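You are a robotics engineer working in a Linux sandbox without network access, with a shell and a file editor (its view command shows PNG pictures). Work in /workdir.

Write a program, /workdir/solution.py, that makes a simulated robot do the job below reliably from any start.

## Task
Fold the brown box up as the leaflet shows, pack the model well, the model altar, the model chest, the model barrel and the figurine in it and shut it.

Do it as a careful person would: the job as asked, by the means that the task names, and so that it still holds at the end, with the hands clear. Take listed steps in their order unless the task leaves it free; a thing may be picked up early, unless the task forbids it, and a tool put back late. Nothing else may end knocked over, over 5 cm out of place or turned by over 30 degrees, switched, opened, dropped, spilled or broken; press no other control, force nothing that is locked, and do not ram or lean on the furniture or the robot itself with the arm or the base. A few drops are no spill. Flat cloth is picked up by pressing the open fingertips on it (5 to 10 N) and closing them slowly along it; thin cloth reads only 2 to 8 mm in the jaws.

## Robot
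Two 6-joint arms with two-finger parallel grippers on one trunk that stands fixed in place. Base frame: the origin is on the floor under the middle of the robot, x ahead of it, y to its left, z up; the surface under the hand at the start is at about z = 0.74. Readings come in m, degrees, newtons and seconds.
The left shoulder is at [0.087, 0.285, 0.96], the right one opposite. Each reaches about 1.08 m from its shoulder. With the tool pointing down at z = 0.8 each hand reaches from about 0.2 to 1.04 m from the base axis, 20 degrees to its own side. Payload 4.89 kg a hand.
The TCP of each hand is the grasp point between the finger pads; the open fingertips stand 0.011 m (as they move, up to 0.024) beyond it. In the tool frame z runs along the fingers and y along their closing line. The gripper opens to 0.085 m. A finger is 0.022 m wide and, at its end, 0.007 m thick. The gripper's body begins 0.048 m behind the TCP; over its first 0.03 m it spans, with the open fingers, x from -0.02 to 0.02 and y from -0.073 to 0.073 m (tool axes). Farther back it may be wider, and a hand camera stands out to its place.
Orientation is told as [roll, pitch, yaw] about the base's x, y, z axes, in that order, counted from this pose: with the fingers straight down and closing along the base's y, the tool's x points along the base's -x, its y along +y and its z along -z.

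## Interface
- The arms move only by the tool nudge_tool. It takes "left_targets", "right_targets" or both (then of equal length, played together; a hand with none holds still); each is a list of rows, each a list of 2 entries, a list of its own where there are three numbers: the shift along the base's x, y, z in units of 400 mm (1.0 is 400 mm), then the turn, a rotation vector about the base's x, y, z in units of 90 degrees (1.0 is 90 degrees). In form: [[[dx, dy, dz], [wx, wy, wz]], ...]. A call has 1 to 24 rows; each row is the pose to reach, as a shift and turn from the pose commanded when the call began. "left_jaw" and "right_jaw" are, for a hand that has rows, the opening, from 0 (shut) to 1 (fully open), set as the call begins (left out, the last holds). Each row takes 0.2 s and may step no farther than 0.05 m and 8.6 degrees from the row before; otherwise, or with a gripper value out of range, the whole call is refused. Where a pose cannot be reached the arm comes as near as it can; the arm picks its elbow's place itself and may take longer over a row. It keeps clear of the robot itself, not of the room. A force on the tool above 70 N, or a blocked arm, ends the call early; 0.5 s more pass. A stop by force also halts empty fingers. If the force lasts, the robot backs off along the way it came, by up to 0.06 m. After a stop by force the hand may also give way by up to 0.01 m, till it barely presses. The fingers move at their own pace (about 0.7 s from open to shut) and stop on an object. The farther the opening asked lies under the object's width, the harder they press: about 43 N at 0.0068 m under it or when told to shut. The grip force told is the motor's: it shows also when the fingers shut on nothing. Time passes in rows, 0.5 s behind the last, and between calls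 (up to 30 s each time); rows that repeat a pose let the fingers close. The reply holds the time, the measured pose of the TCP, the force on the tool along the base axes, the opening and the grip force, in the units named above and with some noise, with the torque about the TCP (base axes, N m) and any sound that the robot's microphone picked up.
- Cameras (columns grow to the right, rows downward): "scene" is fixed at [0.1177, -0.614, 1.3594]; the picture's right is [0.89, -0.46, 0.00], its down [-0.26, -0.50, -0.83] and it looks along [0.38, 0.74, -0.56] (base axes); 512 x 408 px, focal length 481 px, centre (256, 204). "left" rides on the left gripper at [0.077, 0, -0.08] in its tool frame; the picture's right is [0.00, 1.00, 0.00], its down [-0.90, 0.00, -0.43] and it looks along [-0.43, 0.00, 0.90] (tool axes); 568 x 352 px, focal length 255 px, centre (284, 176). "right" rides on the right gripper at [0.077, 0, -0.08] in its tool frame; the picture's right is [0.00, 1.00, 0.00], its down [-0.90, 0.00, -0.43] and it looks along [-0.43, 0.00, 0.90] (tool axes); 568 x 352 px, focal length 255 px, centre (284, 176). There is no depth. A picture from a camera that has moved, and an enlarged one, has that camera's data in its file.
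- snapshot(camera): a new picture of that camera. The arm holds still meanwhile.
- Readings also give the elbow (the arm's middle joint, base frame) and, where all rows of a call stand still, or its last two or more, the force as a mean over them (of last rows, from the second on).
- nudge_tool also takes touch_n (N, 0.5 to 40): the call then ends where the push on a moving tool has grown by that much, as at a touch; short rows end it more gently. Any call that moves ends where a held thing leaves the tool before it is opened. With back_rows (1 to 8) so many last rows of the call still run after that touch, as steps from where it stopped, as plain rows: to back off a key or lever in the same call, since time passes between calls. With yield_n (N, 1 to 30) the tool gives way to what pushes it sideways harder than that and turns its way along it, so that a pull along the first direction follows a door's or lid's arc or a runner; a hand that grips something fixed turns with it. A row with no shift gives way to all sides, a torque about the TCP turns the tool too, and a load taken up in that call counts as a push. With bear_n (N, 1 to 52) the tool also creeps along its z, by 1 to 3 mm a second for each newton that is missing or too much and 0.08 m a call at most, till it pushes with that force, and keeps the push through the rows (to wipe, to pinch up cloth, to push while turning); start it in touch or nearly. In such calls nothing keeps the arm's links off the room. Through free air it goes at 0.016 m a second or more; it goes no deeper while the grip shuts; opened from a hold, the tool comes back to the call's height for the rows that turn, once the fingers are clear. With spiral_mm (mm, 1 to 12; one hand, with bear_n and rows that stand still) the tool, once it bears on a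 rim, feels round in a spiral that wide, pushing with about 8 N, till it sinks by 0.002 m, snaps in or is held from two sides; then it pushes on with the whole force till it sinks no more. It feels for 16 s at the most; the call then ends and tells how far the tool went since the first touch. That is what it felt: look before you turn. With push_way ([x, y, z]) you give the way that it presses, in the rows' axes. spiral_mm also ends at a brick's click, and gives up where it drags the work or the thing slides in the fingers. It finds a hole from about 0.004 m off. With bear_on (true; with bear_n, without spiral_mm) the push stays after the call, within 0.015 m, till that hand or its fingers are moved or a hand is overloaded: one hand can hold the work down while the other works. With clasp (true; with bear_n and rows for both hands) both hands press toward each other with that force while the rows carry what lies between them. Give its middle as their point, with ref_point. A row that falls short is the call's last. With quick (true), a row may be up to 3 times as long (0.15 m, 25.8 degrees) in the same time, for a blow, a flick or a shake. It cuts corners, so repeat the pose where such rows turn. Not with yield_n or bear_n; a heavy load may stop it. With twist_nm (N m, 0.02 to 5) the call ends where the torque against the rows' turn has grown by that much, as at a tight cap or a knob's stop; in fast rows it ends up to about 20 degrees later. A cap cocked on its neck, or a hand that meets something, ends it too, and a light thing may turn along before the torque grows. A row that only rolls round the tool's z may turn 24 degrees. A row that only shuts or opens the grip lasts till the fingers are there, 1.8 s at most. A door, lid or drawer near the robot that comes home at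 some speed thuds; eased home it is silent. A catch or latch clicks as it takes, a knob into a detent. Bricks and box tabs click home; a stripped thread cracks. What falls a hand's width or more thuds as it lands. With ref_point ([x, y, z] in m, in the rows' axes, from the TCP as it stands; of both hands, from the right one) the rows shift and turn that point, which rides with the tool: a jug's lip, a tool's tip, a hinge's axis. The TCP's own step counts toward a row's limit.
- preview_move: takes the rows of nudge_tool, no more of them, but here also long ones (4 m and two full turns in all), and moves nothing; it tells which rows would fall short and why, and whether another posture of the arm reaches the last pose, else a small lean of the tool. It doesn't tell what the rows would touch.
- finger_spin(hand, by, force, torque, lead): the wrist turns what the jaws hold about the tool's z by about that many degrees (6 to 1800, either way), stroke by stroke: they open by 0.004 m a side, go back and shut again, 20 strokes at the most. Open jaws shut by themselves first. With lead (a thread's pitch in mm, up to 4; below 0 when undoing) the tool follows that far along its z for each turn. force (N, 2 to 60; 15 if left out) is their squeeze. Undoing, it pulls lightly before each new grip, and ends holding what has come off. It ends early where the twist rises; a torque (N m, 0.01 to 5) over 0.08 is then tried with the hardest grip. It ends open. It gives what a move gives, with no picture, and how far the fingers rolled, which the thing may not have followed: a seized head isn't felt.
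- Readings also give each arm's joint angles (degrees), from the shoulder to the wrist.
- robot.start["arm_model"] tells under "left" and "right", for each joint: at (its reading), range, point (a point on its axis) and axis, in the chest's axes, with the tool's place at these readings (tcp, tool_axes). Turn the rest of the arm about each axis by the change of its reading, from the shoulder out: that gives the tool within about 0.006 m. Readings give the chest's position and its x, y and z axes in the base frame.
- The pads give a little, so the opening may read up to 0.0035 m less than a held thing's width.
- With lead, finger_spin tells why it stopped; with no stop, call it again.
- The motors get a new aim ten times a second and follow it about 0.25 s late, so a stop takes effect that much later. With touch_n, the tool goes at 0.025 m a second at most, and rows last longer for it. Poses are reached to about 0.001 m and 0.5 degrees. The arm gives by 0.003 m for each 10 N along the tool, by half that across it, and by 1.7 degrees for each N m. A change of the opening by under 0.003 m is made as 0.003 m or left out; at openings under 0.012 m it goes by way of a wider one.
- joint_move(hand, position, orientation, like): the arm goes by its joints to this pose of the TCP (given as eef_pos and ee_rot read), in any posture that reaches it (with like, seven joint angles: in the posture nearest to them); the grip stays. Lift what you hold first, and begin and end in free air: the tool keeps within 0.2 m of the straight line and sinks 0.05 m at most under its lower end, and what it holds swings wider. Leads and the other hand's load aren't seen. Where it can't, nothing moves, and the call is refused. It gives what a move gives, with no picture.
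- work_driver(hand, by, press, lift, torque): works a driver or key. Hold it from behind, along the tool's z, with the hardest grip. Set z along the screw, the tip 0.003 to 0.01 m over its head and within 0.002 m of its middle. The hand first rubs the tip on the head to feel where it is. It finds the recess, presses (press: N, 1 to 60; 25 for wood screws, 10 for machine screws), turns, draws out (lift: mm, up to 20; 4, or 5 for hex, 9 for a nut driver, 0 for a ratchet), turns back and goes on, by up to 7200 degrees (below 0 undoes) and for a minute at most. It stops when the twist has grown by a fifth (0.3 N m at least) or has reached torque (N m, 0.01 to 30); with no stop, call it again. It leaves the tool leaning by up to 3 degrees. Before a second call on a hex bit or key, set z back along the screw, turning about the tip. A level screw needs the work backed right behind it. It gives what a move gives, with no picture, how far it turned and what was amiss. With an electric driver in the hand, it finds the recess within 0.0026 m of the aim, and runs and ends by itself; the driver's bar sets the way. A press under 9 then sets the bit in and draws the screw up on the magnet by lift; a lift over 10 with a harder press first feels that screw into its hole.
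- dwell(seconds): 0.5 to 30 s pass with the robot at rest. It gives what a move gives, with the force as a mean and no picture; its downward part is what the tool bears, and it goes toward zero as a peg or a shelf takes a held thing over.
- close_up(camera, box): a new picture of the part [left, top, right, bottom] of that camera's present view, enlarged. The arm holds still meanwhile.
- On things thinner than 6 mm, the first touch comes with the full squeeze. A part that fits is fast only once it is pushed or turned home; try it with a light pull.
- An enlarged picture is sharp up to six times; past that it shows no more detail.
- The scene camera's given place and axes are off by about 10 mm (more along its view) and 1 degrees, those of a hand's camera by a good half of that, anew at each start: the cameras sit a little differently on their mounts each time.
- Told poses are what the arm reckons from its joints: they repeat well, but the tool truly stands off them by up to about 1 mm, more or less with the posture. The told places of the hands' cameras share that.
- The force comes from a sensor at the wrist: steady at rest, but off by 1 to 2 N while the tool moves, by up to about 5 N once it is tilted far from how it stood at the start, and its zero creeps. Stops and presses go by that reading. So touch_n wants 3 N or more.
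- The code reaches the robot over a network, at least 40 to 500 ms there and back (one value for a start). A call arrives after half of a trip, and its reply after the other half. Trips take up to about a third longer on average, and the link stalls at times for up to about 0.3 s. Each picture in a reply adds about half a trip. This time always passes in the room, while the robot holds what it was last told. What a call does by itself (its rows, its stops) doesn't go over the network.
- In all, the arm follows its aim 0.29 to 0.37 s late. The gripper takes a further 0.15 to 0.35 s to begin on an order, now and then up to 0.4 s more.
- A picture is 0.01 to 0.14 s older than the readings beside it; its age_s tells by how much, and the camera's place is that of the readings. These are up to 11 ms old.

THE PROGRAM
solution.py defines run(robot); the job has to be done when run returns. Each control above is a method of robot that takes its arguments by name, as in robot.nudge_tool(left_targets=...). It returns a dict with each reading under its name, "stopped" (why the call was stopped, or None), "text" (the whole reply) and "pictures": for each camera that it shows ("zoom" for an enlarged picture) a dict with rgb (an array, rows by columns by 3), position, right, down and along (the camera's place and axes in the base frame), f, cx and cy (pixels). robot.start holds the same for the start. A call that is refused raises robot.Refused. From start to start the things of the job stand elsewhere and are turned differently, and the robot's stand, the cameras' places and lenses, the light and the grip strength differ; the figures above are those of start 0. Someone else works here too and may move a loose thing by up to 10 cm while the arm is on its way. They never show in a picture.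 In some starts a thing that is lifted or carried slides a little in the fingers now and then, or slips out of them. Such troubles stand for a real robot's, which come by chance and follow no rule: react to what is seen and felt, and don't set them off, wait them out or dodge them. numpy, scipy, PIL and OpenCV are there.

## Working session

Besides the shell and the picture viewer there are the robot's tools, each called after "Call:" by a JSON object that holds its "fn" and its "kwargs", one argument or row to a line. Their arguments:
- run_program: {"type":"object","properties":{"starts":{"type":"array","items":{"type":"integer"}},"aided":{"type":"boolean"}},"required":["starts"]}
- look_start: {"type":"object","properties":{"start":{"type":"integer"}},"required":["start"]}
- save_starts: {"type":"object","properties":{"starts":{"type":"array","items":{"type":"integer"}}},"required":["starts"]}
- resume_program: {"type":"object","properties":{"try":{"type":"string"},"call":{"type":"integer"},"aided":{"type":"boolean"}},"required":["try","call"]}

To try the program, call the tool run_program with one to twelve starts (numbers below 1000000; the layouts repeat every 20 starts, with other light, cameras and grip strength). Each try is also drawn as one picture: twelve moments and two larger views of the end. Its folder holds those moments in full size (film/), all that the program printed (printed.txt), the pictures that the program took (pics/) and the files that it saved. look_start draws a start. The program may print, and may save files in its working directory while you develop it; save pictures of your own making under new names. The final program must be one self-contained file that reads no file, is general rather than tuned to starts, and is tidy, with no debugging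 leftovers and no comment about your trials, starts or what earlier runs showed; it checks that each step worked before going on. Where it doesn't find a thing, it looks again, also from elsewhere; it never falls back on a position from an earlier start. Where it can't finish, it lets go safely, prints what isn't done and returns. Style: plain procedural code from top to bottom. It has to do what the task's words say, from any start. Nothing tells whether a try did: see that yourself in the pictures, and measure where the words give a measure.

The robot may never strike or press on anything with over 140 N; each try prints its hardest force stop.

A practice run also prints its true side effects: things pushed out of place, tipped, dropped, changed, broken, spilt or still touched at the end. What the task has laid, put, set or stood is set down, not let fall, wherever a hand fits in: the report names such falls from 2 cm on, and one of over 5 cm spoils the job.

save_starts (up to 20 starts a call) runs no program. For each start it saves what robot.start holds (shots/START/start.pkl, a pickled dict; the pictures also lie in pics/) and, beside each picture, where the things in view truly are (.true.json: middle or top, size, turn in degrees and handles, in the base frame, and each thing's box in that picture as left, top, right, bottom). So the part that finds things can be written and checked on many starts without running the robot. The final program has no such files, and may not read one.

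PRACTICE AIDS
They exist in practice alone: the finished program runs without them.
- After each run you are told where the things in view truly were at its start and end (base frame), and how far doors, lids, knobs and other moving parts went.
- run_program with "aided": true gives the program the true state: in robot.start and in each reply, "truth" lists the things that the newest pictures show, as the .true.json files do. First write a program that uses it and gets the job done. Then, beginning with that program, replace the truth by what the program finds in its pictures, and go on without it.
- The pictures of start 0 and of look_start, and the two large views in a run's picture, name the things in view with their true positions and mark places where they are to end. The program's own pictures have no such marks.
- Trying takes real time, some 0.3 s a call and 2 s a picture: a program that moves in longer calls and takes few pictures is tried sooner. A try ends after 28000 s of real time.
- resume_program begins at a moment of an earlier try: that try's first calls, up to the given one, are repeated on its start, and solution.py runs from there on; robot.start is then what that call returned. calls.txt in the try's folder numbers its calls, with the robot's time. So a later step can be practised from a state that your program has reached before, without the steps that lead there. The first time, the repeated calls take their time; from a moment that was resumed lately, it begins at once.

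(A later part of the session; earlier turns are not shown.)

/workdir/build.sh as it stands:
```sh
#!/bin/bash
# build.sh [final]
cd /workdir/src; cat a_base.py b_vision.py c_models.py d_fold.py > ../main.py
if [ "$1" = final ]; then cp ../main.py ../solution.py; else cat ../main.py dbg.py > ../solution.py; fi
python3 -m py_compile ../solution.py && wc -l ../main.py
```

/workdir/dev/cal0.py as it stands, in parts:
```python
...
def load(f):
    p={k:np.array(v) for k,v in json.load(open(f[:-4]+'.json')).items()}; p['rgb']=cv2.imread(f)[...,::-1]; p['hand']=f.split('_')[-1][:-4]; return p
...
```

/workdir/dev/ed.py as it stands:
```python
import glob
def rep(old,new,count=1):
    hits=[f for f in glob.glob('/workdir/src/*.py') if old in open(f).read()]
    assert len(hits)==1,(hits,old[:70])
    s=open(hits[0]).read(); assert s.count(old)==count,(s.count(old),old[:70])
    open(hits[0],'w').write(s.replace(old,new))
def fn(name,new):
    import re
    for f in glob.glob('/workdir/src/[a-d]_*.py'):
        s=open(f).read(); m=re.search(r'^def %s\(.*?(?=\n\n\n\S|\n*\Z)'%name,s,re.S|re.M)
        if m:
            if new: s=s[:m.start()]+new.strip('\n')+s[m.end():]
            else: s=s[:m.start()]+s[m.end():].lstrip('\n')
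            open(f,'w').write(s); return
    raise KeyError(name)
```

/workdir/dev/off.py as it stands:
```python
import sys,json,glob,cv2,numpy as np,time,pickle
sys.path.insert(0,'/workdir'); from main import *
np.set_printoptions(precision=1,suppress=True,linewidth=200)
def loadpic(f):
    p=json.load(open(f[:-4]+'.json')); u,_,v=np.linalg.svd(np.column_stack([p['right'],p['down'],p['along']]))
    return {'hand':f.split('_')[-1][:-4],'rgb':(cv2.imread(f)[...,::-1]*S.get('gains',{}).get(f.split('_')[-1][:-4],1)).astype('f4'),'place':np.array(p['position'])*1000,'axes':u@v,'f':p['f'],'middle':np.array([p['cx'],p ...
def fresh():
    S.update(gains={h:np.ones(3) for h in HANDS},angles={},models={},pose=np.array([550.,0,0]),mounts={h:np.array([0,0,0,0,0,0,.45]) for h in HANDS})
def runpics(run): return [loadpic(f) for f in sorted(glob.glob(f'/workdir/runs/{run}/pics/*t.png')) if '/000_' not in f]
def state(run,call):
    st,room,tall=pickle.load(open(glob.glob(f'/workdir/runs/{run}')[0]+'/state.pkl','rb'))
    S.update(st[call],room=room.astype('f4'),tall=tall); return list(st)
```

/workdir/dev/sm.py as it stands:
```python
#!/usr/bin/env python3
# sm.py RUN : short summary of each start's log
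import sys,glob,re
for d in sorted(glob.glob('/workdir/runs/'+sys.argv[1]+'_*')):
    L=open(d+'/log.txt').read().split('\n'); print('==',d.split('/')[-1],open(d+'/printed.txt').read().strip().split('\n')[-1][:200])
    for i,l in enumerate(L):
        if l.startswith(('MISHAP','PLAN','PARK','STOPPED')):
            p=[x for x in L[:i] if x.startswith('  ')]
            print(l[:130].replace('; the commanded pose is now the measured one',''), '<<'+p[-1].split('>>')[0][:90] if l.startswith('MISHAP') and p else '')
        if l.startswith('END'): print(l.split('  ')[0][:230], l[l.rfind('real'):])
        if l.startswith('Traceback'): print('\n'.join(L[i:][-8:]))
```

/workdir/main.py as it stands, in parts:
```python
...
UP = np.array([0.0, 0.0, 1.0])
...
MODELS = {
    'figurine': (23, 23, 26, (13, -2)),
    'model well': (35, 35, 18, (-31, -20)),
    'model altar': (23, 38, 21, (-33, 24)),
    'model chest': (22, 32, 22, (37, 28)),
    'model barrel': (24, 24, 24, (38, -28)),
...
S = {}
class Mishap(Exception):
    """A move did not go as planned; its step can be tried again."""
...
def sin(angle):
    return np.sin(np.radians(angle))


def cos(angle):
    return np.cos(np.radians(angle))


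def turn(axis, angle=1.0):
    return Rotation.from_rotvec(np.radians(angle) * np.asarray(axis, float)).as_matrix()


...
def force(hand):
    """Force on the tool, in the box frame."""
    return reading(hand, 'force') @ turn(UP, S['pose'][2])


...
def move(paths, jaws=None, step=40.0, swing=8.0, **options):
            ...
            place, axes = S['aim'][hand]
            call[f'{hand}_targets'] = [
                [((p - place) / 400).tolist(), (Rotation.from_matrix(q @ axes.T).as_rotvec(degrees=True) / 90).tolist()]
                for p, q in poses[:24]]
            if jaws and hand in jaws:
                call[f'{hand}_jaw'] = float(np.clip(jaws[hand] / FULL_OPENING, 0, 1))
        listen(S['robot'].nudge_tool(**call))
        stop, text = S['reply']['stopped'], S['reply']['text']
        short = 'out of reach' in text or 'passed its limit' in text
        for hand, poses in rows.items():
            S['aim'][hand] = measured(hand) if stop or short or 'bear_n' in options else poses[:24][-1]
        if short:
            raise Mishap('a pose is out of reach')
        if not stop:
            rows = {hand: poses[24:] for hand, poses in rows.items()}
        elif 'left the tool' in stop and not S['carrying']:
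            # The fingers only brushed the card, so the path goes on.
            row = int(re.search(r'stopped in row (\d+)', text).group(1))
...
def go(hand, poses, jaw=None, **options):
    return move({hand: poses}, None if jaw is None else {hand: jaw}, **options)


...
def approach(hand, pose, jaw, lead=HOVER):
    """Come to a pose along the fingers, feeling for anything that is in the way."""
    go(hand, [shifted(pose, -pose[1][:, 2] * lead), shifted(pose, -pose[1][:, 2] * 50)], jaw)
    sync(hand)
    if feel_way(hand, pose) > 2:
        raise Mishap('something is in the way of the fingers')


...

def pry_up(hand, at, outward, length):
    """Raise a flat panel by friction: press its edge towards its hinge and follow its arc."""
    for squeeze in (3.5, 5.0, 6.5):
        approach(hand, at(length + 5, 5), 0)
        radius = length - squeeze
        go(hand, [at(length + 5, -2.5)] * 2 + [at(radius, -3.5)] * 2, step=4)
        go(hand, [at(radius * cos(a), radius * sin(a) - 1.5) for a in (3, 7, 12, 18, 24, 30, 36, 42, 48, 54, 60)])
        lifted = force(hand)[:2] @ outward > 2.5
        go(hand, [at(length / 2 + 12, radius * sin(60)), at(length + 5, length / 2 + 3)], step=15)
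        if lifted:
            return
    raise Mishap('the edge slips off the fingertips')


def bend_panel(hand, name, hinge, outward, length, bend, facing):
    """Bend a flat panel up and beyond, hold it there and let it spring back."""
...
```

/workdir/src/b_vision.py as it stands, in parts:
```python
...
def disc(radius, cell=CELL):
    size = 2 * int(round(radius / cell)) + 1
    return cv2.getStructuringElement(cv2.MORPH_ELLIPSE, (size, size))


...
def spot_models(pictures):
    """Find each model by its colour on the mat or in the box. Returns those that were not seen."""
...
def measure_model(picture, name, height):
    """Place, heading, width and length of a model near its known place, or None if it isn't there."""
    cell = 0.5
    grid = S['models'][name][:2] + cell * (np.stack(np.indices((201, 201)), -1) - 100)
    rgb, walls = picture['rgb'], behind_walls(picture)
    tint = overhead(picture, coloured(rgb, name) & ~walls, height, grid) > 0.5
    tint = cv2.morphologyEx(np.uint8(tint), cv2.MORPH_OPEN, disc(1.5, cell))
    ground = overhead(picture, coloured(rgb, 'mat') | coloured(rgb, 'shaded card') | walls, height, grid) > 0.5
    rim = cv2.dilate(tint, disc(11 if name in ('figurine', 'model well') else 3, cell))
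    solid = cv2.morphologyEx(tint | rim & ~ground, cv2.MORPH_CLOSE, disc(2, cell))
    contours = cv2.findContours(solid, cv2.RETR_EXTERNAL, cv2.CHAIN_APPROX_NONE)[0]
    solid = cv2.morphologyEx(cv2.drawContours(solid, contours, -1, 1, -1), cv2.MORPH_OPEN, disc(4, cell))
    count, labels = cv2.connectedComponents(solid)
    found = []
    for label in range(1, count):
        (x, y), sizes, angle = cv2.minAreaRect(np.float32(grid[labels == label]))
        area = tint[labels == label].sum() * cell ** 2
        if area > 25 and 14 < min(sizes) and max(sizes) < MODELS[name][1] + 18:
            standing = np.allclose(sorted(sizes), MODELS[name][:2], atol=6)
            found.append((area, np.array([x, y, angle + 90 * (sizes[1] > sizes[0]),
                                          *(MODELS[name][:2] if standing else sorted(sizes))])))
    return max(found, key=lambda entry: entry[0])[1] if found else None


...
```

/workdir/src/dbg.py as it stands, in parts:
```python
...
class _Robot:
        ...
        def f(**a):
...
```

Call:
{"fn": "run_program", "kwargs": {
  "starts": [0,8,5,3,18],
  "aided": true
}}

```text
start 0: the program ran to its end; ended at 1071 s after 503 calls; force stops 1, the hardest at 70 N; side effects: none; picture: runs/042_start0/film.png
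truly, at the start (base frame, m): brown box middle [0.516, 0.054, 0.741], turned 79.0 degrees; model well middle [0.517, -0.125, 0.749], turned -27.0 degrees; brown box inside top [0.514, 0.054, 0.742], turned 79.0 degrees; model altar middle [0.575, 0.226, 0.75], turned 132.0 degrees; model chest middle [0.347, -0.211, 0.751], turned -22.0 degrees; model barrel middle [0.398, 0.237, 0.752], turned -105.0 degrees; figurine middle [0.669, 0.206, 0.753], turned 120.0 degrees; brown box left front ear middle [0.582, -0.061, 0.741], turned to -0.0 degrees (shut 90.0, open 0.0); brown box left side middle [0.497, -0.045, 0.741], turned to -0.0 degrees (shut 90.0, open 0.0); crypt corner tile middle [0.635, -0.285, 0.777], turned -84.0 degrees; crypt corner tile middle [0.55, -0.285, 0.777], turned -86.0 degrees; brown box wall top middle [0.626, 0.033, 0.741], turned to -0.0 degrees (shut 90.0, open 0.0); brown box front wall middle [0.599, 0.038, 0.741], turned to -0.0 degrees (shut 90.0, open 0.0); brown box inner wall middle [0.652, 0.028, 0.741], turned to -0.0 degrees (shut 90.0, open 0.0); crypt wall tile middle [0.465, -0.285, 0.771], turned -87.0 degrees; brown box left back ear middle [0.414, -0.029, 0.741], turned to 0.0 degrees (shut 90.0, open 0.0)
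truly, at the end (base frame, m): brown box wall top middle [0.561, -0.015, 0.79], turned to 80.9 degrees (shut 90.0, open 0.0); brown box lid middle [0.56, 0.049, 0.787], turned to 94.8 degrees (shut 90.0, open 0.0); brown box inner wall middle [0.561, -0.012, 0.767], turned to 98.2 degrees (shut 90.0, open 0.0); brown box front wall middle [0.561, -0.018, 0.766], turned to 89.5 degrees (shut 90.0, open 0.0); brown box lid flap middle [0.561, -0.008, 0.765], turned to 85.0 degrees (shut 90.0, open 0.0); brown box right side middle [0.637, 0.044, 0.766], turned to 89.6 degrees (shut 90.0, open 0.0); brown box left side middle [0.484, 0.042, 0.766], turned to 89.6 degrees (shut 90.0, open 0.0); brown box back wall middle [0.56, 0.105, 0.766], turned to 87.6 degrees (shut 90.0, open 0.0); box leaflet middle [0.858, 0.02, 0.873], turned -93.0 degrees; crypt corner tile middle [0.55, -0.285, 0.777], turned -86.0 degrees; crypt corner tile middle [0.635, -0.285, 0.777], turned -84.0 degrees; crypt wall tile middle [0.465, -0.285, 0.771], turned -87.0 degrees; model plank door middle [0.465, -0.375, 0.769], turned -90.0 degrees; model tomb middle [0.55, -0.375, 0.749], turned -82.0 degrees; crypt wall tile middle [0.635, -0.375, 0.771], turned -95.0 degrees; door holder middle [0.465, -0.375, 0.751], turned -90.0 degrees
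truly, parts that move: brown box left front ear turns from 90 (shut) to 0 (open) degrees: -0 at the start, -14.9 to 148.1 on the way, 89.6 at the end; brown box left side turns from 90 (shut) to 0 (open) degrees: -0 at the start, -0 to 143 on the way, 89.6 at the end; brown box wall top turns from 90 (shut) to 0 (open) degrees: -0 at the start, -0 to 83.6 on the way, 80.9 at the end; brown box front wall turns from 90 (shut) to 0 (open) degrees: -0 at the start, -0.1 to 90.5 on the way, 89.5 at the end; brown box inner wall turns from 90 (shut) to 0 (open) degrees: -0 at the start, -0 to 126.8 on the way, 98.2 at the end; brown box left back ear turns from 90 (shut) to 0 (open) degrees: 0 at the start, -14.9 to 148.3 on the way, 89.4 at the end; brown box right lid wing turns from 90 (shut) to 0 (open) degrees: 0 at the start, 0 to 152.4 on the way, 90 at the end; brown box right back ear turns from 90 (shut) to 0 (open) degrees: 0 at the start, -16.9 to 147.6 on the way, 89.4 at the end
Trying again: a pose is out of reach
The box is folded, packed and shut.

start 8: the program ran to its end; ended at 1084 s after 518 calls; force stops 0; side effects: none; picture: runs/042_start8/film.png
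truly, at the start (base frame, m): brown box middle [0.621, -0.19, 0.741], turned -34.0 degrees; model well middle [0.452, -0.244, 0.749], turned 83.0 degrees; brown box inside top [0.621, -0.189, 0.742], turned -34.0 degrees; model altar middle [0.762, 0.098, 0.75], turned 126.0 degrees; model chest middle [0.466, -0.343, 0.751], turned -169.0 degrees; model barrel middle [0.458, -0.024, 0.752], turned 78.0 degrees; figurine middle [0.498, 0.112, 0.753], turned -105.0 degrees; crypt wall tile middle [0.565, -0.435, 0.771], turned -87.0 degrees; crypt corner tile middle [0.65, -0.435, 0.777], turned -86.0 degrees; brown box inner wall middle [0.543, -0.305, 0.741], turned to -0.0 degrees (shut 90.0, open 0.0); brown box wall top middle [0.558, -0.283, 0.741], turned to -0.0 degrees (shut 90.0, open 0.0); brown box front wall middle [0.573, -0.261, 0.741], turned to -0.0 degrees (shut 90.0, open 0.0); brown box left lid wing middle [0.64, 0.0, 0.741], turned to 0.0 degrees (shut 90.0, open 0.0); brown box right front ear middle [0.655, -0.319, 0.741], turned to -0.0 degrees (shut 90.0, open 0.0); brown box left back ear middle [0.585, -0.064, 0.741], turned to 0.0 degrees (shut 90.0, open 0.0); model plank door middle [0.565, -0.525, 0.769], turned -90.0 degrees
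truly, at the end (base frame, m): brown box wall top middle [0.541, -0.127, 0.79], turned to 80.1 degrees (shut 90.0, open 0.0); brown box lid middle [0.541, -0.063, 0.788], turned to 94.2 degrees (shut 90.0, open 0.0); brown box inner wall middle [0.541, -0.124, 0.767], turned to 98.9 degrees (shut 90.0, open 0.0); brown box front wall middle [0.541, -0.13, 0.766], turned to 89.5 degrees (shut 90.0, open 0.0); brown box lid flap middle [0.541, -0.12, 0.766], turned to 85.6 degrees (shut 90.0, open 0.0); brown box right side middle [0.617, -0.069, 0.766], turned to 89.5 degrees (shut 90.0, open 0.0); brown box left side middle [0.464, -0.069, 0.766], turned to 89.5 degrees (shut 90.0, open 0.0); brown box back wall middle [0.541, -0.008, 0.766], turned to 87.7 degrees (shut 90.0, open 0.0); crypt wall tile middle [0.565, -0.435, 0.771], turned -87.0 degrees; crypt corner tile middle [0.65, -0.435, 0.777], turned -86.0 degrees; crypt corner tile middle [0.735, -0.435, 0.777], turned -84.0 degrees; model plank door middle [0.565, -0.525, 0.769], turned -90.0 degrees; box leaflet middle [0.967, -0.103, 0.873], turned -89.0 degrees; door holder middle [0.565, -0.525, 0.751], turned -90.0 degrees
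truly, parts that move: brown box inner wall turns from 90 (shut) to 0 (open) degrees: -0 at the start, -0 to 124.8 on the way, 98.9 at the end; brown box wall top turns from 90 (shut) to 0 (open) degrees: -0 at the start, -0.3 to 82.7 on the way, 80.1 at the end; brown box front wall turns from 90 (shut) to 0 (open) degrees: -0 at the start, -0.2 to 90.6 on the way, 89.5 at the end; brown box left lid wing turns from 90 (shut) to 0 (open) degrees: 0 at the start, 0 to 153.4 on the way, 87.8 at the end; brown box right front ear turns from 90 (shut) to 0 (open) degrees: -0 at the start, -17.9 to 148.4 on the way, 89.6 at the end; brown box left back ear turns from 90 (shut) to 0 (open) degrees: 0 at the start, -13 to 148.1 on the way, 89.4 at the end; brown box left front ear turns from 90 (shut) to 0 (open) degrees: -0 at the start, -13 to 148.3 on the way, 89.6 at the end; brown box left side turns from 90 (shut) to 0 (open) degrees: -0 at the start, -0 to 142.1 on the way, 89.5 at the end
The box is folded, packed and shut.

start 5: the program ran to its end; ended at 1120 s after 511 calls; force stops 0; side effects: none; picture: runs/042_start5/film.png
truly, at the start (base frame, m): brown box middle [0.578, -0.104, 0.741], turned -69.0 degrees; model well middle [0.548, -0.331, 0.749], turned -179.0 degrees; brown box inside top [0.58, -0.104, 0.742], turned -69.0 degrees; model altar middle [0.68, 0.117, 0.75], turned -89.0 degrees; model chest middle [0.658, -0.291, 0.751], turned 99.0 degrees; model barrel middle [0.581, 0.069, 0.752], turned -54.0 degrees; figurine middle [0.451, 0.069, 0.753], turned -71.0 degrees; crypt corner tile middle [0.65, -0.435, 0.777], turned -86.0 degrees; crypt wall tile middle [0.565, -0.435, 0.771], turned -87.0 degrees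; brown box left back ear middle [0.621, 0.02, 0.741], turned to 0.0 degrees (shut 90.0, open 0.0); brown box left lid wing middle [0.703, 0.04, 0.741], turned to 0.0 degrees (shut 90.0, open 0.0); crypt corner tile middle [0.735, -0.435, 0.777], turned -84.0 degrees; brown box left side middle [0.542, -0.01, 0.741], turned to -0.0 degrees (shut 90.0, open 0.0); brown box right front ear middle [0.533, -0.229, 0.741], turned to -0.0 degrees (shut 90.0, open 0.0); model plank door middle [0.565, -0.525, 0.769], turned -90.0 degrees; brown box right side middle [0.614, -0.198, 0.741], turned to -0.0 degrees (shut 90.0, open 0.0)
truly, at the end (base frame, m): brown box inside top [0.541, -0.07, 0.742], turned 0.0 degrees; brown box wall top middle [0.541, -0.129, 0.79], turned to 81.3 degrees (shut 90.0, open 0.0); brown box lid middle [0.541, -0.065, 0.789], turned to 93.3 degrees (shut 90.0, open 0.0); brown box lid flap middle [0.541, -0.122, 0.768], turned to 86.4 degrees (shut 90.0, open 0.0); brown box inner wall middle [0.541, -0.126, 0.767], turned to 97.8 degrees (shut 90.0, open 0.0); brown box front wall middle [0.541, -0.132, 0.766], turned to 89.5 degrees (shut 90.0, open 0.0); brown box left lid wing middle [0.468, -0.067, 0.771], turned to 87.8 degrees (shut 90.0, open 0.0); brown box right side middle [0.618, -0.071, 0.766], turned to 89.3 degrees (shut 90.0, open 0.0); brown box left side middle [0.465, -0.071, 0.766], turned to 89.3 degrees (shut 90.0, open 0.0); brown box back wall middle [0.541, -0.009, 0.766], turned to 87.5 degrees (shut 90.0, open 0.0); crypt wall tile middle [0.565, -0.435, 0.771], turned -87.0 degrees; crypt corner tile middle [0.65, -0.435, 0.777], turned -86.0 degrees; crypt corner tile middle [0.735, -0.435, 0.777], turned -84.0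 degrees; model plank door middle [0.565, -0.525, 0.769], turned -90.0 degrees; box leaflet middle [0.955, -0.096, 0.873], turned -90.0 degrees; door holder middle [0.565, -0.525, 0.751], turned -90.0 degrees
truly, parts that move: brown box left back ear turns from 90 (shut) to 0 (open) degrees: 0 at the start, -14.2 to 147.6 on the way, 89.4 at the end; brown box left lid wing turns from 90 (shut) to 0 (open) degrees: 0 at the start, 0 to 149.8 on the way, 87.8 at the end; brown box left side turns from 90 (shut) to 0 (open) degrees: -0 at the start, -0 to 142.7 on the way, 89.3 at the end; brown box right front ear turns from 90 (shut) to 0 (open) degrees: -0 at the start, -17.3 to 148.5 on the way, 89.6 at the end; brown box right side turns from 90 (shut) to 0 (open) degrees: -0 at the start, -0 to 143.5 on the way, 89.3 at the end; brown box inner wall turns from 90 (shut) to 0 (open) degrees: -0 at the start, -0 to 124.1 on the way, 97.8 at the end; brown box wall top turns from 90 (shut) to 0 (open) degrees: -0 at the start, -0 to 83.1 on the way, 81.3 at the end; brown box front wall turns from 90 (shut) to 0 (open) degrees: -0 at the start, -0.2 to 90.6 on the way, 89.5 at the end
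The box is folded, packed and shut.

start 3: the program ran to its end; ended at 1200 s after 592 calls; force stops 2, the hardest at 70 N; side effects: none; picture: runs/042_start3/film.png
truly, at the start (base frame, m): brown box middle [0.647, -0.097, 0.741], turned 105.0 degrees; model well middle [0.605, -0.311, 0.749], turned 136.0 degrees; brown box inside top [0.646, -0.097, 0.742], turned 105.0 degrees; model altar middle [0.697, 0.108, 0.75], turned -73.0 degrees; model chest middle [0.454, -0.293, 0.751], turned 118.0 degrees; model barrel middle [0.617, 0.073, 0.752], turned -60.0 degrees; figurine middle [0.379, 0.052, 0.753], turned 121.0 degrees; crypt corner tile middle [0.6, -0.435, 0.777], turned -86.0 degrees; brown box right side middle [0.622, 0.001, 0.741], turned to -0.0 degrees (shut 90.0, open 0.0); crypt corner tile middle [0.685, -0.435, 0.777], turned -84.0 degrees; brown box right front ear middle [0.706, 0.022, 0.741], turned to -0.0 degrees (shut 90.0, open 0.0); brown box right back ear middle [0.54, -0.021, 0.741], turned to 0.0 degrees (shut 90.0, open 0.0); crypt wall tile middle [0.515, -0.435, 0.771], turned -87.0 degrees; brown box left back ear middle [0.591, -0.215, 0.741], turned to 0.0 degrees (shut 90.0, open 0.0); model plank door middle [0.515, -0.525, 0.769], turned -90.0 degrees; brown box left side middle [0.673, -0.194, 0.741], turned to -0.0 degrees (shut 90.0, open 0.0)
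truly, at the end (base frame, m): brown box wall top middle [0.559, -0.129, 0.79], turned to 80.5 degrees (shut 90.0, open 0.0); brown box lid middle [0.559, -0.065, 0.788], turned to 94.0 degrees (shut 90.0, open 0.0); brown box inner wall middle [0.559, -0.126, 0.767], turned to 98.6 degrees (shut 90.0, open 0.0); brown box lid flap middle [0.559, -0.122, 0.767], turned to 85.7 degrees (shut 90.0, open 0.0); brown box front wall middle [0.559, -0.132, 0.766], turned to 89.5 degrees (shut 90.0, open 0.0); brown box left side middle [0.483, -0.071, 0.766], turned to 89.5 degrees (shut 90.0, open 0.0); brown box right side middle [0.636, -0.072, 0.766], turned to 89.5 degrees (shut 90.0, open 0.0); brown box back wall middle [0.559, -0.01, 0.766], turned to 87.5 degrees (shut 90.0, open 0.0); crypt corner tile middle [0.6, -0.435, 0.777], turned -86.0 degrees; crypt wall tile middle [0.515, -0.435, 0.771], turned -87.0 degrees; crypt corner tile middle [0.685, -0.435, 0.777], turned -84.0 degrees; box leaflet middle [0.916, -0.108, 0.873], turned -88.0 degrees; small caddy drawer middle [0.59, 0.465, 0.761], turned -86.0 degrees; model plank door middle [0.515, -0.525, 0.769], turned -90.0 degrees; door holder middle [0.515, -0.525, 0.751], turned -90.0 degrees; model tomb middle [0.6, -0.525, 0.749], turned -82.0 degrees
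truly, parts that move: brown box right side turns from 90 (shut) to 0 (open) degrees: -0 at the start, -0 to 142 on the way, 89.5 at the end; brown box right front ear turns from 90 (shut) to 0 (open) degrees: -0 at the start, -12.8 to 149.4 on the way, 89.6 at the end; brown box right back ear turns from 90 (shut) to 0 (open) degrees: 0 at the start, -12.7 to 147.1 on the way, 89.4 at the end; brown box left back ear turns from 90 (shut) to 0 (open) degrees: 0 at the start, -21.4 to 147.5 on the way, 89.4 at the end; brown box left side turns from 90 (shut) to 0 (open) degrees: -0 at the start, -0 to 145 on the way, 89.5 at the end; brown box lid flap turns from 90 (shut) to 0 (open) degrees: 0 at the start, 0 to 109.5 on the way, 85.7 at the end; brown box lid turns from 90 (shut) to 0 (open) degrees: -0 at the start, -0.1 to 94 on the way, 94 at the end; brown box left lid wing turns from 90 (shut) to 0 (open) degrees: 0 at the start, 0 to 151.2 on the way, 89.5 at the end
Trying again: a pose is out of reach
Trying again: a pose is out of reach
Trying again: the model altar is no longer under the fingers
The box is folded, packed and shut.

start 18: the program ran to its end; ended at 1136 s after 524 calls; force stops 0; side effects: none; picture: runs/042_start18/film.png
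truly, at the start (base frame, m): brown box middle [0.594, 0.046, 0.741], turned -82.0 degrees; model well middle [0.463, -0.072, 0.749], turned 29.0 degrees; brown box inside top [0.595, 0.047, 0.742], turned -82.0 degrees; model altar middle [0.569, 0.237, 0.75], turned -108.0 degrees; model chest middle [0.61, -0.157, 0.751], turned 63.0 degrees; model barrel middle [0.489, 0.268, 0.752], turned -171.0 degrees; figurine middle [0.656, 0.225, 0.753], turned -54.0 degrees; crypt wall tile middle [0.565, -0.235, 0.771], turned -87.0 degrees; crypt corner tile middle [0.65, -0.235, 0.777], turned -86.0 degrees; brown box left side middle [0.58, 0.146, 0.741], turned to -0.0 degrees (shut 90.0, open 0.0); brown box right front ear middle [0.522, -0.065, 0.741], turned to -0.0 degrees (shut 90.0, open 0.0); model plank door middle [0.565, -0.325, 0.769], turned -90.0 degrees; brown box left front ear middle [0.494, 0.133, 0.741], turned to -0.0 degrees (shut 90.0, open 0.0); brown box right side middle [0.608, -0.053, 0.741], turned to -0.0 degrees (shut 90.0, open 0.0); brown box left back ear middle [0.663, 0.158, 0.741], turned to 0.0 degrees (shut 90.0, open 0.0); door holder middle [0.565, -0.325, 0.751], turned -90.0 degrees
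truly, at the end (base frame, m): brown box middle [0.54, 0.041, 0.741], turned 0.0 degrees; brown box wall top middle [0.54, -0.017, 0.79], turned to 81.5 degrees (shut 90.0, open 0.0); brown box lid middle [0.54, 0.047, 0.788], turned to 93.6 degrees (shut 90.0, open 0.0); brown box inner wall middle [0.54, -0.013, 0.767], turned to 97.6 degrees (shut 90.0, open 0.0); brown box lid flap middle [0.54, -0.009, 0.767], turned to 86.2 degrees (shut 90.0, open 0.0); brown box front wall middle [0.54, -0.019, 0.766], turned to 89.5 degrees (shut 90.0, open 0.0); brown box left lid wing middle [0.468, 0.045, 0.77], turned to 90.2 degrees (shut 90.0, open 0.0); brown box right side middle [0.617, 0.041, 0.766], turned to 89.4 degrees (shut 90.0, open 0.0); brown box left side middle [0.464, 0.041, 0.766], turned to 89.7 degrees (shut 90.0, open 0.0); brown box back wall middle [0.54, 0.103, 0.766], turned to 87.9 degrees (shut 90.0, open 0.0); crypt wall tile middle [0.565, -0.235, 0.771], turned -87.0 degrees; crypt corner tile middle [0.65, -0.235, 0.777], turned -86.0 degrees; crypt corner tile middle [0.735, -0.235, 0.777], turned -84.0 degrees; model plank door middle [0.565, -0.325, 0.769], turned -90.0 degrees; model tomb middle [0.65, -0.325, 0.749], turned -82.0 degrees; crypt wall tile middle [0.735, -0.325, 0.771], turned -95.0 degrees
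truly, parts that move: brown box left side turns from 90 (shut) to 0 (open) degrees: -0 at the start, -0 to 144.3 on the way, 89.7 at the end; brown box right front ear turns from 90 (shut) to 0 (open) degrees: -0 at the start, -17.2 to 148.2 on the way, 89.6 at the end; brown box left front ear turns from 90 (shut) to 0 (open) degrees: -0 at the start, -19.5 to 147.9 on the way, 89.6 at the end; brown box right side turns from 90 (shut) to 0 (open) degrees: -0 at the start, -0 to 143.5 on the way, 89.4 at the end; brown box left back ear turns from 90 (shut) to 0 (open) degrees: 0 at the start, -19.5 to 147.8 on the way, 89.5 at the end; brown box inner wall turns from 90 (shut) to 0 (open) degrees: -0 at the start, -0 to 126 on the way, 97.6 at the end; brown box wall top turns from 90 (shut) to 0 (open) degrees: -0 at the start, -0 to 83.1 on the way, 81.5 at the end; brown box front wall turns from 90 (shut) to 0 (open) degrees: -0 at the start, -0.1 to 90.7 on the way, 89.5 at the end
Trying again: the edge slips off the fingertips
The box is folded, packed and shut.
```

```bash
cd /workdir; python3 dev/sm.py 042 | cut -c1-230
```

```text
== 042_start0 The box is folded, packed and shut.
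PLAN (array([516.,  52.,  90.]), array([588.,  52.,  90.]), array([580.,  52.,  90.])) 
MISHAP 298 a pose is out of reach <<  298 t608 pry_up<bend_panel l(20.2 274.8 0.3) F(-1 0 2) o0.0 
END pose [561.3 real 542
== 042_start18 The box is folded, packed and shut.
PLAN (array([588.,  48., -90.]), array([540.,  48., -90.]), array([540.,  48., -90.])) 
PARK model well [ 452. -104.] 
MISHAP 73 the edge slips off the fingertips <<  73 t136 pry_up<bend_panel l(-141.1 0.3 27.7) F(1 1 0) o0.0 ls:31
END pose [539.8 real 530
== 042_start3 The box is folded, packed and shut.
PLAN (array([580., -84.,  90.]), array([636., -68.,  90.]), array([580., -84.,  90.])) 
PARK figurine [380.  76.] 
MISHAP 360 a pose is out of reach <<  360 t708 pry_up<bend_panel r(-19.9 274.7 0.1) F(1 -1 1) o0.0 
MISHAP 375 a pose is out of reach <<  375 t734 pry_up<bend_panel r(-19.6 268.4 -0.2) F(1 -0 3) o0.0 
MISHAP 485 the model altar is no longer under the fingers <<  484 t964 feel_way<pick_up l(190.2 -112.2 62.1) F(-0 0 -0) o45.4
END pose [558.6 -70.4 real 620
== 042_start5 The box is folded, packed and shut.
PLAN (array([588., -68., -90.]), array([540., -68., -90.]), array([540., -68., -90.])) 
END pose [541.4 -72.2 real 569
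== 042_start8 The box is folded, packed and shut.
PLAN (array([588., -68., -90.]), array([540., -68., -90.]), array([540., -68., -90.])) 
PARK model well [ 440. -398.] 
PARK model barrel [458.  58.] 
END pose [541.6 -68.7 real 553
```

```bash
cd /workdir; cp -r src /tmp/src_042; grep -h -B3 -A3 "force\b.*>>\|>>.*force" runs/042_start0/log.txt runs/042_start3/log.txt | cut -c1-330 | head -50; grep -h "out of reach," runs/042_start[03]/log.txt | cut -c1-400
```

```text
LOCATE 295 pic 63 1 True [429] pose [587.1  51.3  89.9] ls:90/89 rs:90/89 rfe:90 rbe:90/87 lfe:90 lbe:90/88 fw:90 wt:90 iw:90 rlw:93/90 llw:94/89 true [587.  51.] 90.0
  296 t604 approach<pry_up l(20.1 274.0 55.9) F(-0 0 1) o0.0
  297 t606 feel_way<approach l(20.0 274.0 4.6) F(-1 0 1) o0.0
  298 t608 pry_up<bend_panel l(20.2 274.8 0.3) F(-1 0 2) o0.0 >>stopped in row 4 (left hand): the force on the tool passed its limit at 70 N (the readings are from after the stop); the commanded pose is now the mea
MISHAP 298 a pose is out of reach
  299 t609 recover<recover l(19.9 274.5 59.8) F(-1 1 0) o0.0
  300 t611 rise<recover l(19.8 274.5 180.0) F(-0 0 0) o0.0
--
LOCATE 357 pic 69 1 True [427] pose [635.8 -65.7  90.4] ls:90/89 rs:90/89 rfe:90 rbe:90/86 lfe:90 lbe:90/87 fw:90 wt:90 iw:90 rlw:90/89 llw:90/90 true [636. -67.] 90.0
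  358 t705 approach<pry_up r(-20.6 273.9 55.3) F(1 -1 0) o0.0
  359 t707 feel_way<approach r(-19.8 273.9 4.9) F(1 -0 1) o0.0
  360 t708 pry_up<bend_panel r(-19.9 274.7 0.1) F(1 -1 1) o0.0 >>stopped in row 3 (right hand): the force on the tool passed its limit at 70 N (the readings are from after the stop); the commanded pose is now the me
MISHAP 360 a pose is out of reach
  361 t710 recover<recover r(-19.8 273.8 59.8) F(1 -1 0) o0.0
  362 t712 rise<recover r(-19.3 274.0 180.1) F(0 -1 -0) o0.0
--
LOCATE 372 pic 72 1 True [430] pose [636.1 -66.   90.4] ls:90/89 rs:90/89 rfe:90 rbe:90/86 lfe:90 lbe:90/87 fw:90 wt:90 iw:90 rlw:90/89 llw:90/90 true [636. -67.] 90.0
  373 t729 approach<pry_up r(-19.7 274.7 55.0) F(1 -1 0) o0.0
  374 t732 feel_way<approach r(-19.7 274.0 5.1) F(1 0 0) o0.0
  375 t734 pry_up<bend_panel r(-19.6 268.4 -0.2) F(1 -0 3) o0.0 >>stopped in row 7 (right hand): the force on the tool passed its limit at 70 N (the readings are from after the stop); the commanded pose is now the me
MISHAP 375 a pose is out of reach
  376 t735 recover<recover r(-20.3 269.1 59.9) F(1 -1 -0) o0.0
  377 t737 rise<recover r(-20.1 269.0 179.7) F(0 -0 -0) o0.0
```

```bash
cd /workdir; for s in 0 3 5 18; do echo $s; grep -A2 "feel_way<approach" runs/042_start$s/log.txt | grep "pry_up" | cut -c1-100 | awk '{$2="";$3=""; printf "%s |", $0; if (NR%2==0) print ""}' | sed 's/o0.0//g' | cut -c1-190; done; sed -n '/^  66 /,/^  90 /p' runs/042_start18/log.txt | cut -c1-130
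```

```text
0
43   r(-135.0 -0.2 -0.0) F(-11 3 11)  |44   r(-110.7 -0.3 38.3) F(-3 0 1)  ls:61 |
62   l(135.6 -0.8 0.1) F(9 1 10)  |63   l(111.2 -0.4 38.1) F(3 0 2)  rs:61 |
168   l(9.7 -168.5 0.6) F(-1 -6 9)  |169   l(10.3 -145.2 41.0) F(-1 -6 7)  iw:41 wt:17 |
260   l(124.4 179.9 0.1) F(13 5 14)  |261   l(102.9 179.1 30.8) F(3 -1 2)  rlw:62 |
279   r(-123.3 180.1 0.2) F(-10 1 12)  |280   r(-103.0 180.2 30.7) F(-4 -1 2)  llw:61 |
298   l(20.2 274.8 0.3) F(-1 0 2)  >>stopped in row 4 (left hand): the fo |313   l(20.1 267.9 0.1) F(-0 10 15)  |
314   l(20.5 249.7 32.1) F(2 9 9)  lf:53 |
3
65   r(-137.5 -0.8 -0.1) F(-14 1 6)  |66   r(-110.5 -0.3 38.7) F(-3 -1 2)  ls:65 |
84   l(134.4 28.8 -0.0) F(11 2 11)  |85   l(109.2 29.2 37.3) F(0 0 -0)  |
89   l(134.0 29.4 -0.0) F(11 -1 10)  |90   l(111.5 29.8 39.5) F(9 1 8)  rs:58 |
195   r(-10.1 -168.4 -0.2) F(1 -8 6)  |196   r(-10.3 -142.8 40.0) F(1 -4 1)  iw:44 wt:18 |
322   l(123.6 179.9 -0.1) F(11 2 12)  |323   l(103.0 179.5 31.0) F(3 0 1)  rlw:61 |
341   r(-125.9 180.2 -0.2) F(-15 4 13)  |342   r(-104.6 179.2 34.1) F(-7 2 10)  llw:61 |
360   r(-19.9 274.7 0.1) F(1 -1 1)  >>stopped in row 3 (right hand): the |375   r(-19.6 268.4 -0.2) F(1 -0 3)  >>stopped in row 7 (right hand): the |
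390   r(-20.0 268.0 -0.2) F(1 11 15)  |391   r(-20.6 249.3 31.7) F(-1 8 8)  lf:53 |
5
43   l(-135.5 -0.1 -0.7) F(-11 -2 10)  |44   l(-110.8 0.0 37.8) F(-4 0 2)  ls:62 |
62   r(134.7 1.2 0.2) F(7 -2 8)  |63   r(109.8 -0.0 37.5) F(0 0 0)  |
67   r(134.9 1.0 0.4) F(11 -3 11)  |68   r(109.8 0.8 36.1) F(3 0 1)  rs:62 |
173   r(9.8 -167.8 0.2) F(2 -11 13)  |174   r(10.5 -144.3 40.0) F(4 -8 8)  iw:44 wt:13 |
298   r(123.5 181.8 0.6) F(5 -1 9)  |299   r(102.3 180.3 30.9) F(-0 -0 -0)  |
303   r(123.1 180.7 0.3) F(10 1 7)  |304   r(104.4 180.7 33.6) F(9 1 9)  rlw:58 |
322   l(-124.3 180.9 -0.9) F(-11 -2 6)  |323   l(-103.6 181.3 33.6) F(-7 -0 6)  llw:62 |
341   r(20.6 268.0 0.6) F(-0 6 5)  |342   r(20.8 249.4 33.9) F(1 7 5)  lf:56 |
18
61   l(-135.1 0.0 -0.0) F(-12 -2 10)  |62   l(-110.1 0.5 38.9) F(-2 1 1)  ls:62 |
66   l(-131.9 1.1 -0.3) F(-5 0 8)  |67   l(-109.7 0.1 35.7) F(-2 1 -1)  ls:63 |
71   l(-131.2 1.0 -0.1) F(-5 -1 9)  |72   l(-108.6 0.3 34.9) F(-1 1 0)  ls:64 |
103   r(135.5 0.9 -0.3) F(7 -1 9)  |104   r(110.1 0.5 37.3) F(-0 0 0)  |
108   r(135.7 0.9 -0.5) F(11 -3 9)  |109   r(111.3 0.2 36.4) F(4 1 2)  rs:61 |
214   l(-10.0 -166.9 -0.2) F(-1 -5 9)  |215   l(-10.6 -144.2 39.9) F(0 -6 6)  iw:36 wt:20 |
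305   r(124.2 181.4 -0.3) F(8 -3 8)  |306   r(105.9 181.3 34.7) F(10 -1 10)  rlw:58 |
324   l(-123.9 180.5 -0.0) F(-10 -1 7)  |325   l(-104.4 181.1 34.1) F(-6 1 6)  llw:60 |
343   l(-21.2 269.5 -0.0) F(1 10 4)  |344   l(-20.5 247.4 30.4) F(-0 2 -0)  |
348   l(-21.0 268.8 0.2) F(2 14 4)  |349   l(-21.6 249.5 34.0) F(-2 9 6)  lf:58 |
  66 t120 pry_up<bend_panel l(-131.9 1.1 -0.3) F(-5 0 8) o0.0
  67 t123 pry_up<bend_panel l(-109.7 0.1 35.7) F(-2 1 -1) o0.0 ls:63
  68 t125 pry_up<bend_panel l(-140.5 0.2 26.9) F(1 1 0) o0.0 ls:30
  69 t127 approach<pry_up l(-140.7 -0.4 54.6) F(1 0 1) o0.0
  70 t129 feel_way<approach l(-140.6 0.0 5.0) F(0 1 0) o0.0
  71 t132 pry_up<bend_panel l(-131.2 1.0 -0.1) F(-5 -1 9) o0.0
  72 t134 pry_up<bend_panel l(-108.6 0.3 34.9) F(-1 1 0) o0.0 ls:64
  73 t136 pry_up<bend_panel l(-141.1 0.3 27.7) F(1 1 0) o0.0 ls:31
MISHAP 73 the edge slips off the fingertips
  74 t138 recover<recover l(-140.9 0.9 87.9) F(0 1 0) o0.0
  75 t139 rise<recover l(-141.2 0.2 179.9) F(0 1 -1) o0.0
  76 t140 release<recover r(34.1 0.6 17.9) F(-1 0 1) o0.0
  77 t142 release<recover r(68.6 1.0 112.7) F(-1 -0 1) o0.0
  78 t143 inspect<fold_panel l(-118.1 65.6 210.2) F(1 0 0) o0.0 r(127.3 30.4 211.7) F(-1 -0 1) o0.0
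LOCATE 80 pic 24 2 True [298, 360] pose [595.5  44.9 -81.6] ls:30/31 true [595.  45.] -82.0
  81 t145 hold<fold_panel l(-118.0 65.5 210.2) F(1 0 -0) o0.0
  82 t147 hold<fold_panel r(25.0 0.5 55.1) F(-1 0 1) o0.0
  83 t150 feel_way<hold r(25.1 0.7 9.5) F(-1 0 2) o0.0
  84 t152 hold<fold_panel r(25.0 0.8 5.1) F(0 -7 25) o0.0
LOCATE 85 pic 26 1 True [324] pose [594.9  44.7 -81.5] ls:30/31 true [595.  45.] -82.0
  86 t154 approach<bend_panel l(-141.0 -0.5 52.2) F(0 1 0) o0.0
  87 t157 feel_way<approach l(-140.3 0.1 2.2) F(0 1 0) o0.0
  88 t162 bend_panel<fold_panel l(-57.9 -0.1 25.0) F(-7 0 6) o0.0 lbe:-11 lfe:-11 ls:142
  89 t170 bend_panel<fold_panel l(-57.1 -0.1 24.0) F(-5 1 4) o0.0 r(25.0 1.9 5.1) F(1 -5 24) o0.0 lbe:-20 lfe:-20
  90 t173 bend_panel<fold_panel l(-114.2 -0.5 110.0) F(1 0 0) o0.0 lbe:-7 lfe:-7 ls:85
```

```bash
cd /workdir; cat > dev/cases.py <<'EOF'
# cases.py RUNGLOB : replay measure_model / spot_models offline and list those that are off
import sys; sys.path.insert(0,'/workdir/dev')
from off import *
import copy
def each(pat):
    for d in sorted(glob.glob('/workdir/runs/'+pat)):
        try: C=pickle.load(open(d+'/cases.pkl','rb'))
        except FileNotFoundError: continue
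        _,room,tall=pickle.load(open(d+'/state.pkl','rb')); F=[f for f in sorted(glob.glob(d+'/pics/*t.png'),key=lambda f:int(f.split('/')[-1].split('_')[0])) if '/000_' not in f]
        for kind,call,pic,args,st,truth in C:
            S.update(copy.deepcopy(st),room=room.astype('f4'),tall=tall)
            yield d.split('/')[-1],kind,call,[loadpic(f) for f in F[pic-(6 if kind=='spot_models' else 1):pic]],args,truth
if __name__=='__main__':
    E={}
    for d,kind,call,P,args,truth in each(sys.argv[1]):
        if kind=='measure_model':
            n=args[0]; r=measure_model(P[0],*args); t=truth.get(n); top=args[1]==MODELS[n][2]
            e=None if r is None or t is None else np.linalg.norm(r[:2]-np.array(t['centre'][:2])*1000)
            if e is not None: E.setdefault((n,top),[]).append(e)
            if e is None or e>(3 if top else 7) or top and not np.allclose(r[3:],MODELS[n][:2]): print(d,call,n,'top' if top else 'check',P[0]['file'][-14:],r,t and (np.array(t['centre'])*1000,t['yaw'],t['tilt']),'aim',S['models'][n][:2])
        elif 's' in sys.argv[2:]:
            miss=spot_models(P)
            bad=[(n,S['models'][n][:2],np.array(t['centre'][:2])*1000) for n,t in truth.items() if n not in miss and np.linalg.norm(S['models'][n][:2]-np.array(t['centre'][:2])*1000)>8]
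            if miss or bad: print(d,call,'SPOT',miss,bad)
    for k,v in sorted(E.items()): print(k,len(v),np.round([np.mean(v),np.max(v)],1))
EOF
python3 dev/cases.py '042*' s
```

```text
042_start0 404 model well top /455_right.png [605.   14.4  56.3  35.   35. ] (array([602.,  16., 751.]), 63.0, 0) aim [603.9  16. ]
042_start0 426 model chest top /478_right.png [ 348.3 -212.4   67.8   19.5   25. ] (array([ 347., -211.,  751.]), -22.0, 0) aim [ 350. -210.]
042_start0 442 model chest top s/495_left.png [557.1  85.8  90.   20.5  22.5] (array([555.,  85., 753.]), 91.0, 0) aim [555.8  85.6]
042_start18 450 model chest top /503_right.png [ 611.5 -157.   153.4   22.4   23.7] (array([ 610., -157.,  751.]), 63.0, 0) aim [ 610. -158.]
042_start18 465 model chest top /519_right.png [565.2   8.4  90.   19.5  21.5] (array([564.,   9., 753.]), 1.0, 0) aim [565.4   9.2]
042_start3 485 model altar check s/539_left.png [698.5  72.1 108.4  23.   38. ] (array([702.,  51., 750.]), -71.0, 0) aim [695.8 108.5]
042_start3 517 model chest top /572_right.png [ 453.5 -291.5   29.1   20.    24.1] (array([ 454., -293.,  751.]), 118.0, 0) aim [ 454. -294.]
042_start3 533 model chest top s/588_left.png [554.1 -40.9  90.   22.   32. ] (array([555., -45., 753.]), -90.0, 0) aim [555.8 -45.4]
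042_start5 437 model chest top /489_right.png [ 659.1 -291.4   10.3   19.8   23.7] (array([ 658., -291.,  751.]), 99.0, 0) aim [ 658. -294.]
042_start5 452 model chest top /505_right.png [ 564.3 -103.9  180.    20.    21. ] (array([ 564., -103.,  753.]), 90.0, 0) aim [ 566.8 -103.4]
042_start8 405 figurine top /457_right.png [536.7 -76.6  45.   17.   17.3] (array([536., -78., 755.]), -104.0, 0) aim [537.3 -78.5]
042_start8 444 model chest top /498_right.png [ 467.8 -341.4  102.8   20.1   25.1] (array([ 466., -343.,  751.]), -169.0, 0) aim [ 468. -342.]
042_start8 459 model chest top /514_right.png [ 568.2 -101.5    3.6   20.2   20.8] (array([ 567., -102.,  753.]), -90.0, 0) aim [ 567.1 -102.2]
('figurine', False) 6 [4.1 5.2]
('figurine', True) 12 [1.6 2.2]
('model altar', False) 6 [ 6.8 21.4]
('model altar', True) 11 [1.2 2.2]
('model barrel', False) 6 [5.5 6.5]
('model barrel', True) 12 [1.3 2.5]
('model chest', False) 5 [2.4 4.9]
('model chest', True) 10 [1.9 4.2]
('model well', False) 7 [2.8 4. ]
('model well', True) 14 [1.4 3.4]
```

```bash
cd /workdir; cat > /tmp/p.py <<'EOF'
import sys; sys.path.insert(0,'/workdir/dev')
from ed import *
rep("""    tint = cv2.morphologyEx(np.uint8(tint), cv2.MORPH_OPEN, disc(1.5, cell))
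""","""    tint = cv2.morphologyEx(cv2.morphologyEx(np.uint8(tint), cv2.MORPH_CLOSE, disc(2.5, cell)),
                            cv2.MORPH_OPEN, disc(2, cell))
""")
rep("""            standing = np.allclose(sorted(sizes), MODELS[name][:2], atol=6)
""","""            standing = (np.sort(sizes) < np.add(MODELS[name][:2], 6)).all()
""")
fn('pry_up','''def pry_up(hand, at, outward, length):
    """Raise a flat panel by friction: press its edge towards its hinge and follow its arc."""
    depth = 2.0 if (turn(UP, S['pose'][2]) @ (*outward, 0))[0] < -0.7 else 3.2
    for squeeze in (4.5, 6.0, 7.0):
        approach(hand, at(length + 5, 4), 0)
        radius = length - squeeze
        go(hand, [at(length + 5, 1 - depth)] * 2 + [at(radius, -depth)] * 2, step=1.2)
        lifted = False
        for angles in ((3, 7, 12, 18, 24, 30, 36), (42, 48, 54, 60)):
            go(hand, [at(radius * cos(a), radius * sin(a) - 1.5) for a in angles])
            lifted |= force(hand)[:2] @ outward > 2.5
        go(hand, [at(length / 2 + 12, radius * sin(60)), at(length + 5, length / 2 + 3)], step=15)
        if lifted:
            return
    raise Mishap('the edge slips off the fingertips')''')
rep("""        short = 'out of reach' in text or 'passed its limit' in text
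""","""        short = 'out of reach' in text
""")
EOF
python3 /tmp/p.py; ./build.sh; python3 dev/cases.py '042*'; grep -h -o "stopped in row [0-9]* ([a-z]* hand): [a-z ]*" runs/*/log.txt runs/*/printed.txt | sed 's/row [0-9]*//' | sort | uniq -c; grep -h "passed its limit" runs/0[0-3]*/printed.txt | cut -c1-250 | head -3
```

```text
1374 ../main.py
042_start0 404 model well top /455_right.png [604.8  14.3  53.1  35.   35. ] (array([602.,  16., 751.]), 63.0, 0) aim [603.9  16. ]
042_start18 483 model barrel top /538_right.png [511.9   1.2  90.   21.5  33. ] (array([511.,   7., 754.]), -170.0, 0) aim [510.1   6.7]
042_start3 485 model altar check s/539_left.png [698.5  72.1 108.4  23.   38. ] (array([702.,  51., 750.]), -71.0, 0) aim [695.8 108.5]
042_start8 459 model chest top /514_right.png [ 568.4 -104.8   93.    22.    32. ] (array([ 567., -102.,  753.]), -90.0, 0) aim [ 567.1 -102.2]
('figurine', False) 6 [4.1 5.2]
('figurine', True) 12 [1.6 2.2]
('model altar', False) 6 [ 6.8 21.4]
('model altar', True) 11 [1.2 2.2]
('model barrel', False) 6 [3.7 6.5]
('model barrel', True) 12 [1.6 5.9]
('model chest', False) 5 [2.  2.8]
('model chest', True) 10 [1.9 3.1]
('model well', False) 7 [2.8 4. ]
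('model well', True) 14 [1.4 3.2]
      2 stopped in  (left hand): the force on the tool changed by as much as was asked
      1 stopped in  (left hand): the force on the tool passed its limit at 
      8 stopped in  (left hand): the held thing left the tool
      6 stopped in  (right hand): the force on the tool changed by as much as was asked
      5 stopped in  (right hand): the force on the tool passed its limit at 
     23 stopped in  (right hand): the held thing left the tool
   >> ['stops so far: 1, the hardest at 70 N', 'stopped in row 7 (right hand): the force on the tool passed its limit at 70 N (the readings are from after the']
   >> ['stopped in row 5 (right hand): the force on the tool passed its limit at 81 N (the readings are from after the']
   >> ['stopped in row 4 (right hand): the force on the tool passed its limit at 73 N (the readings are from after the']
```

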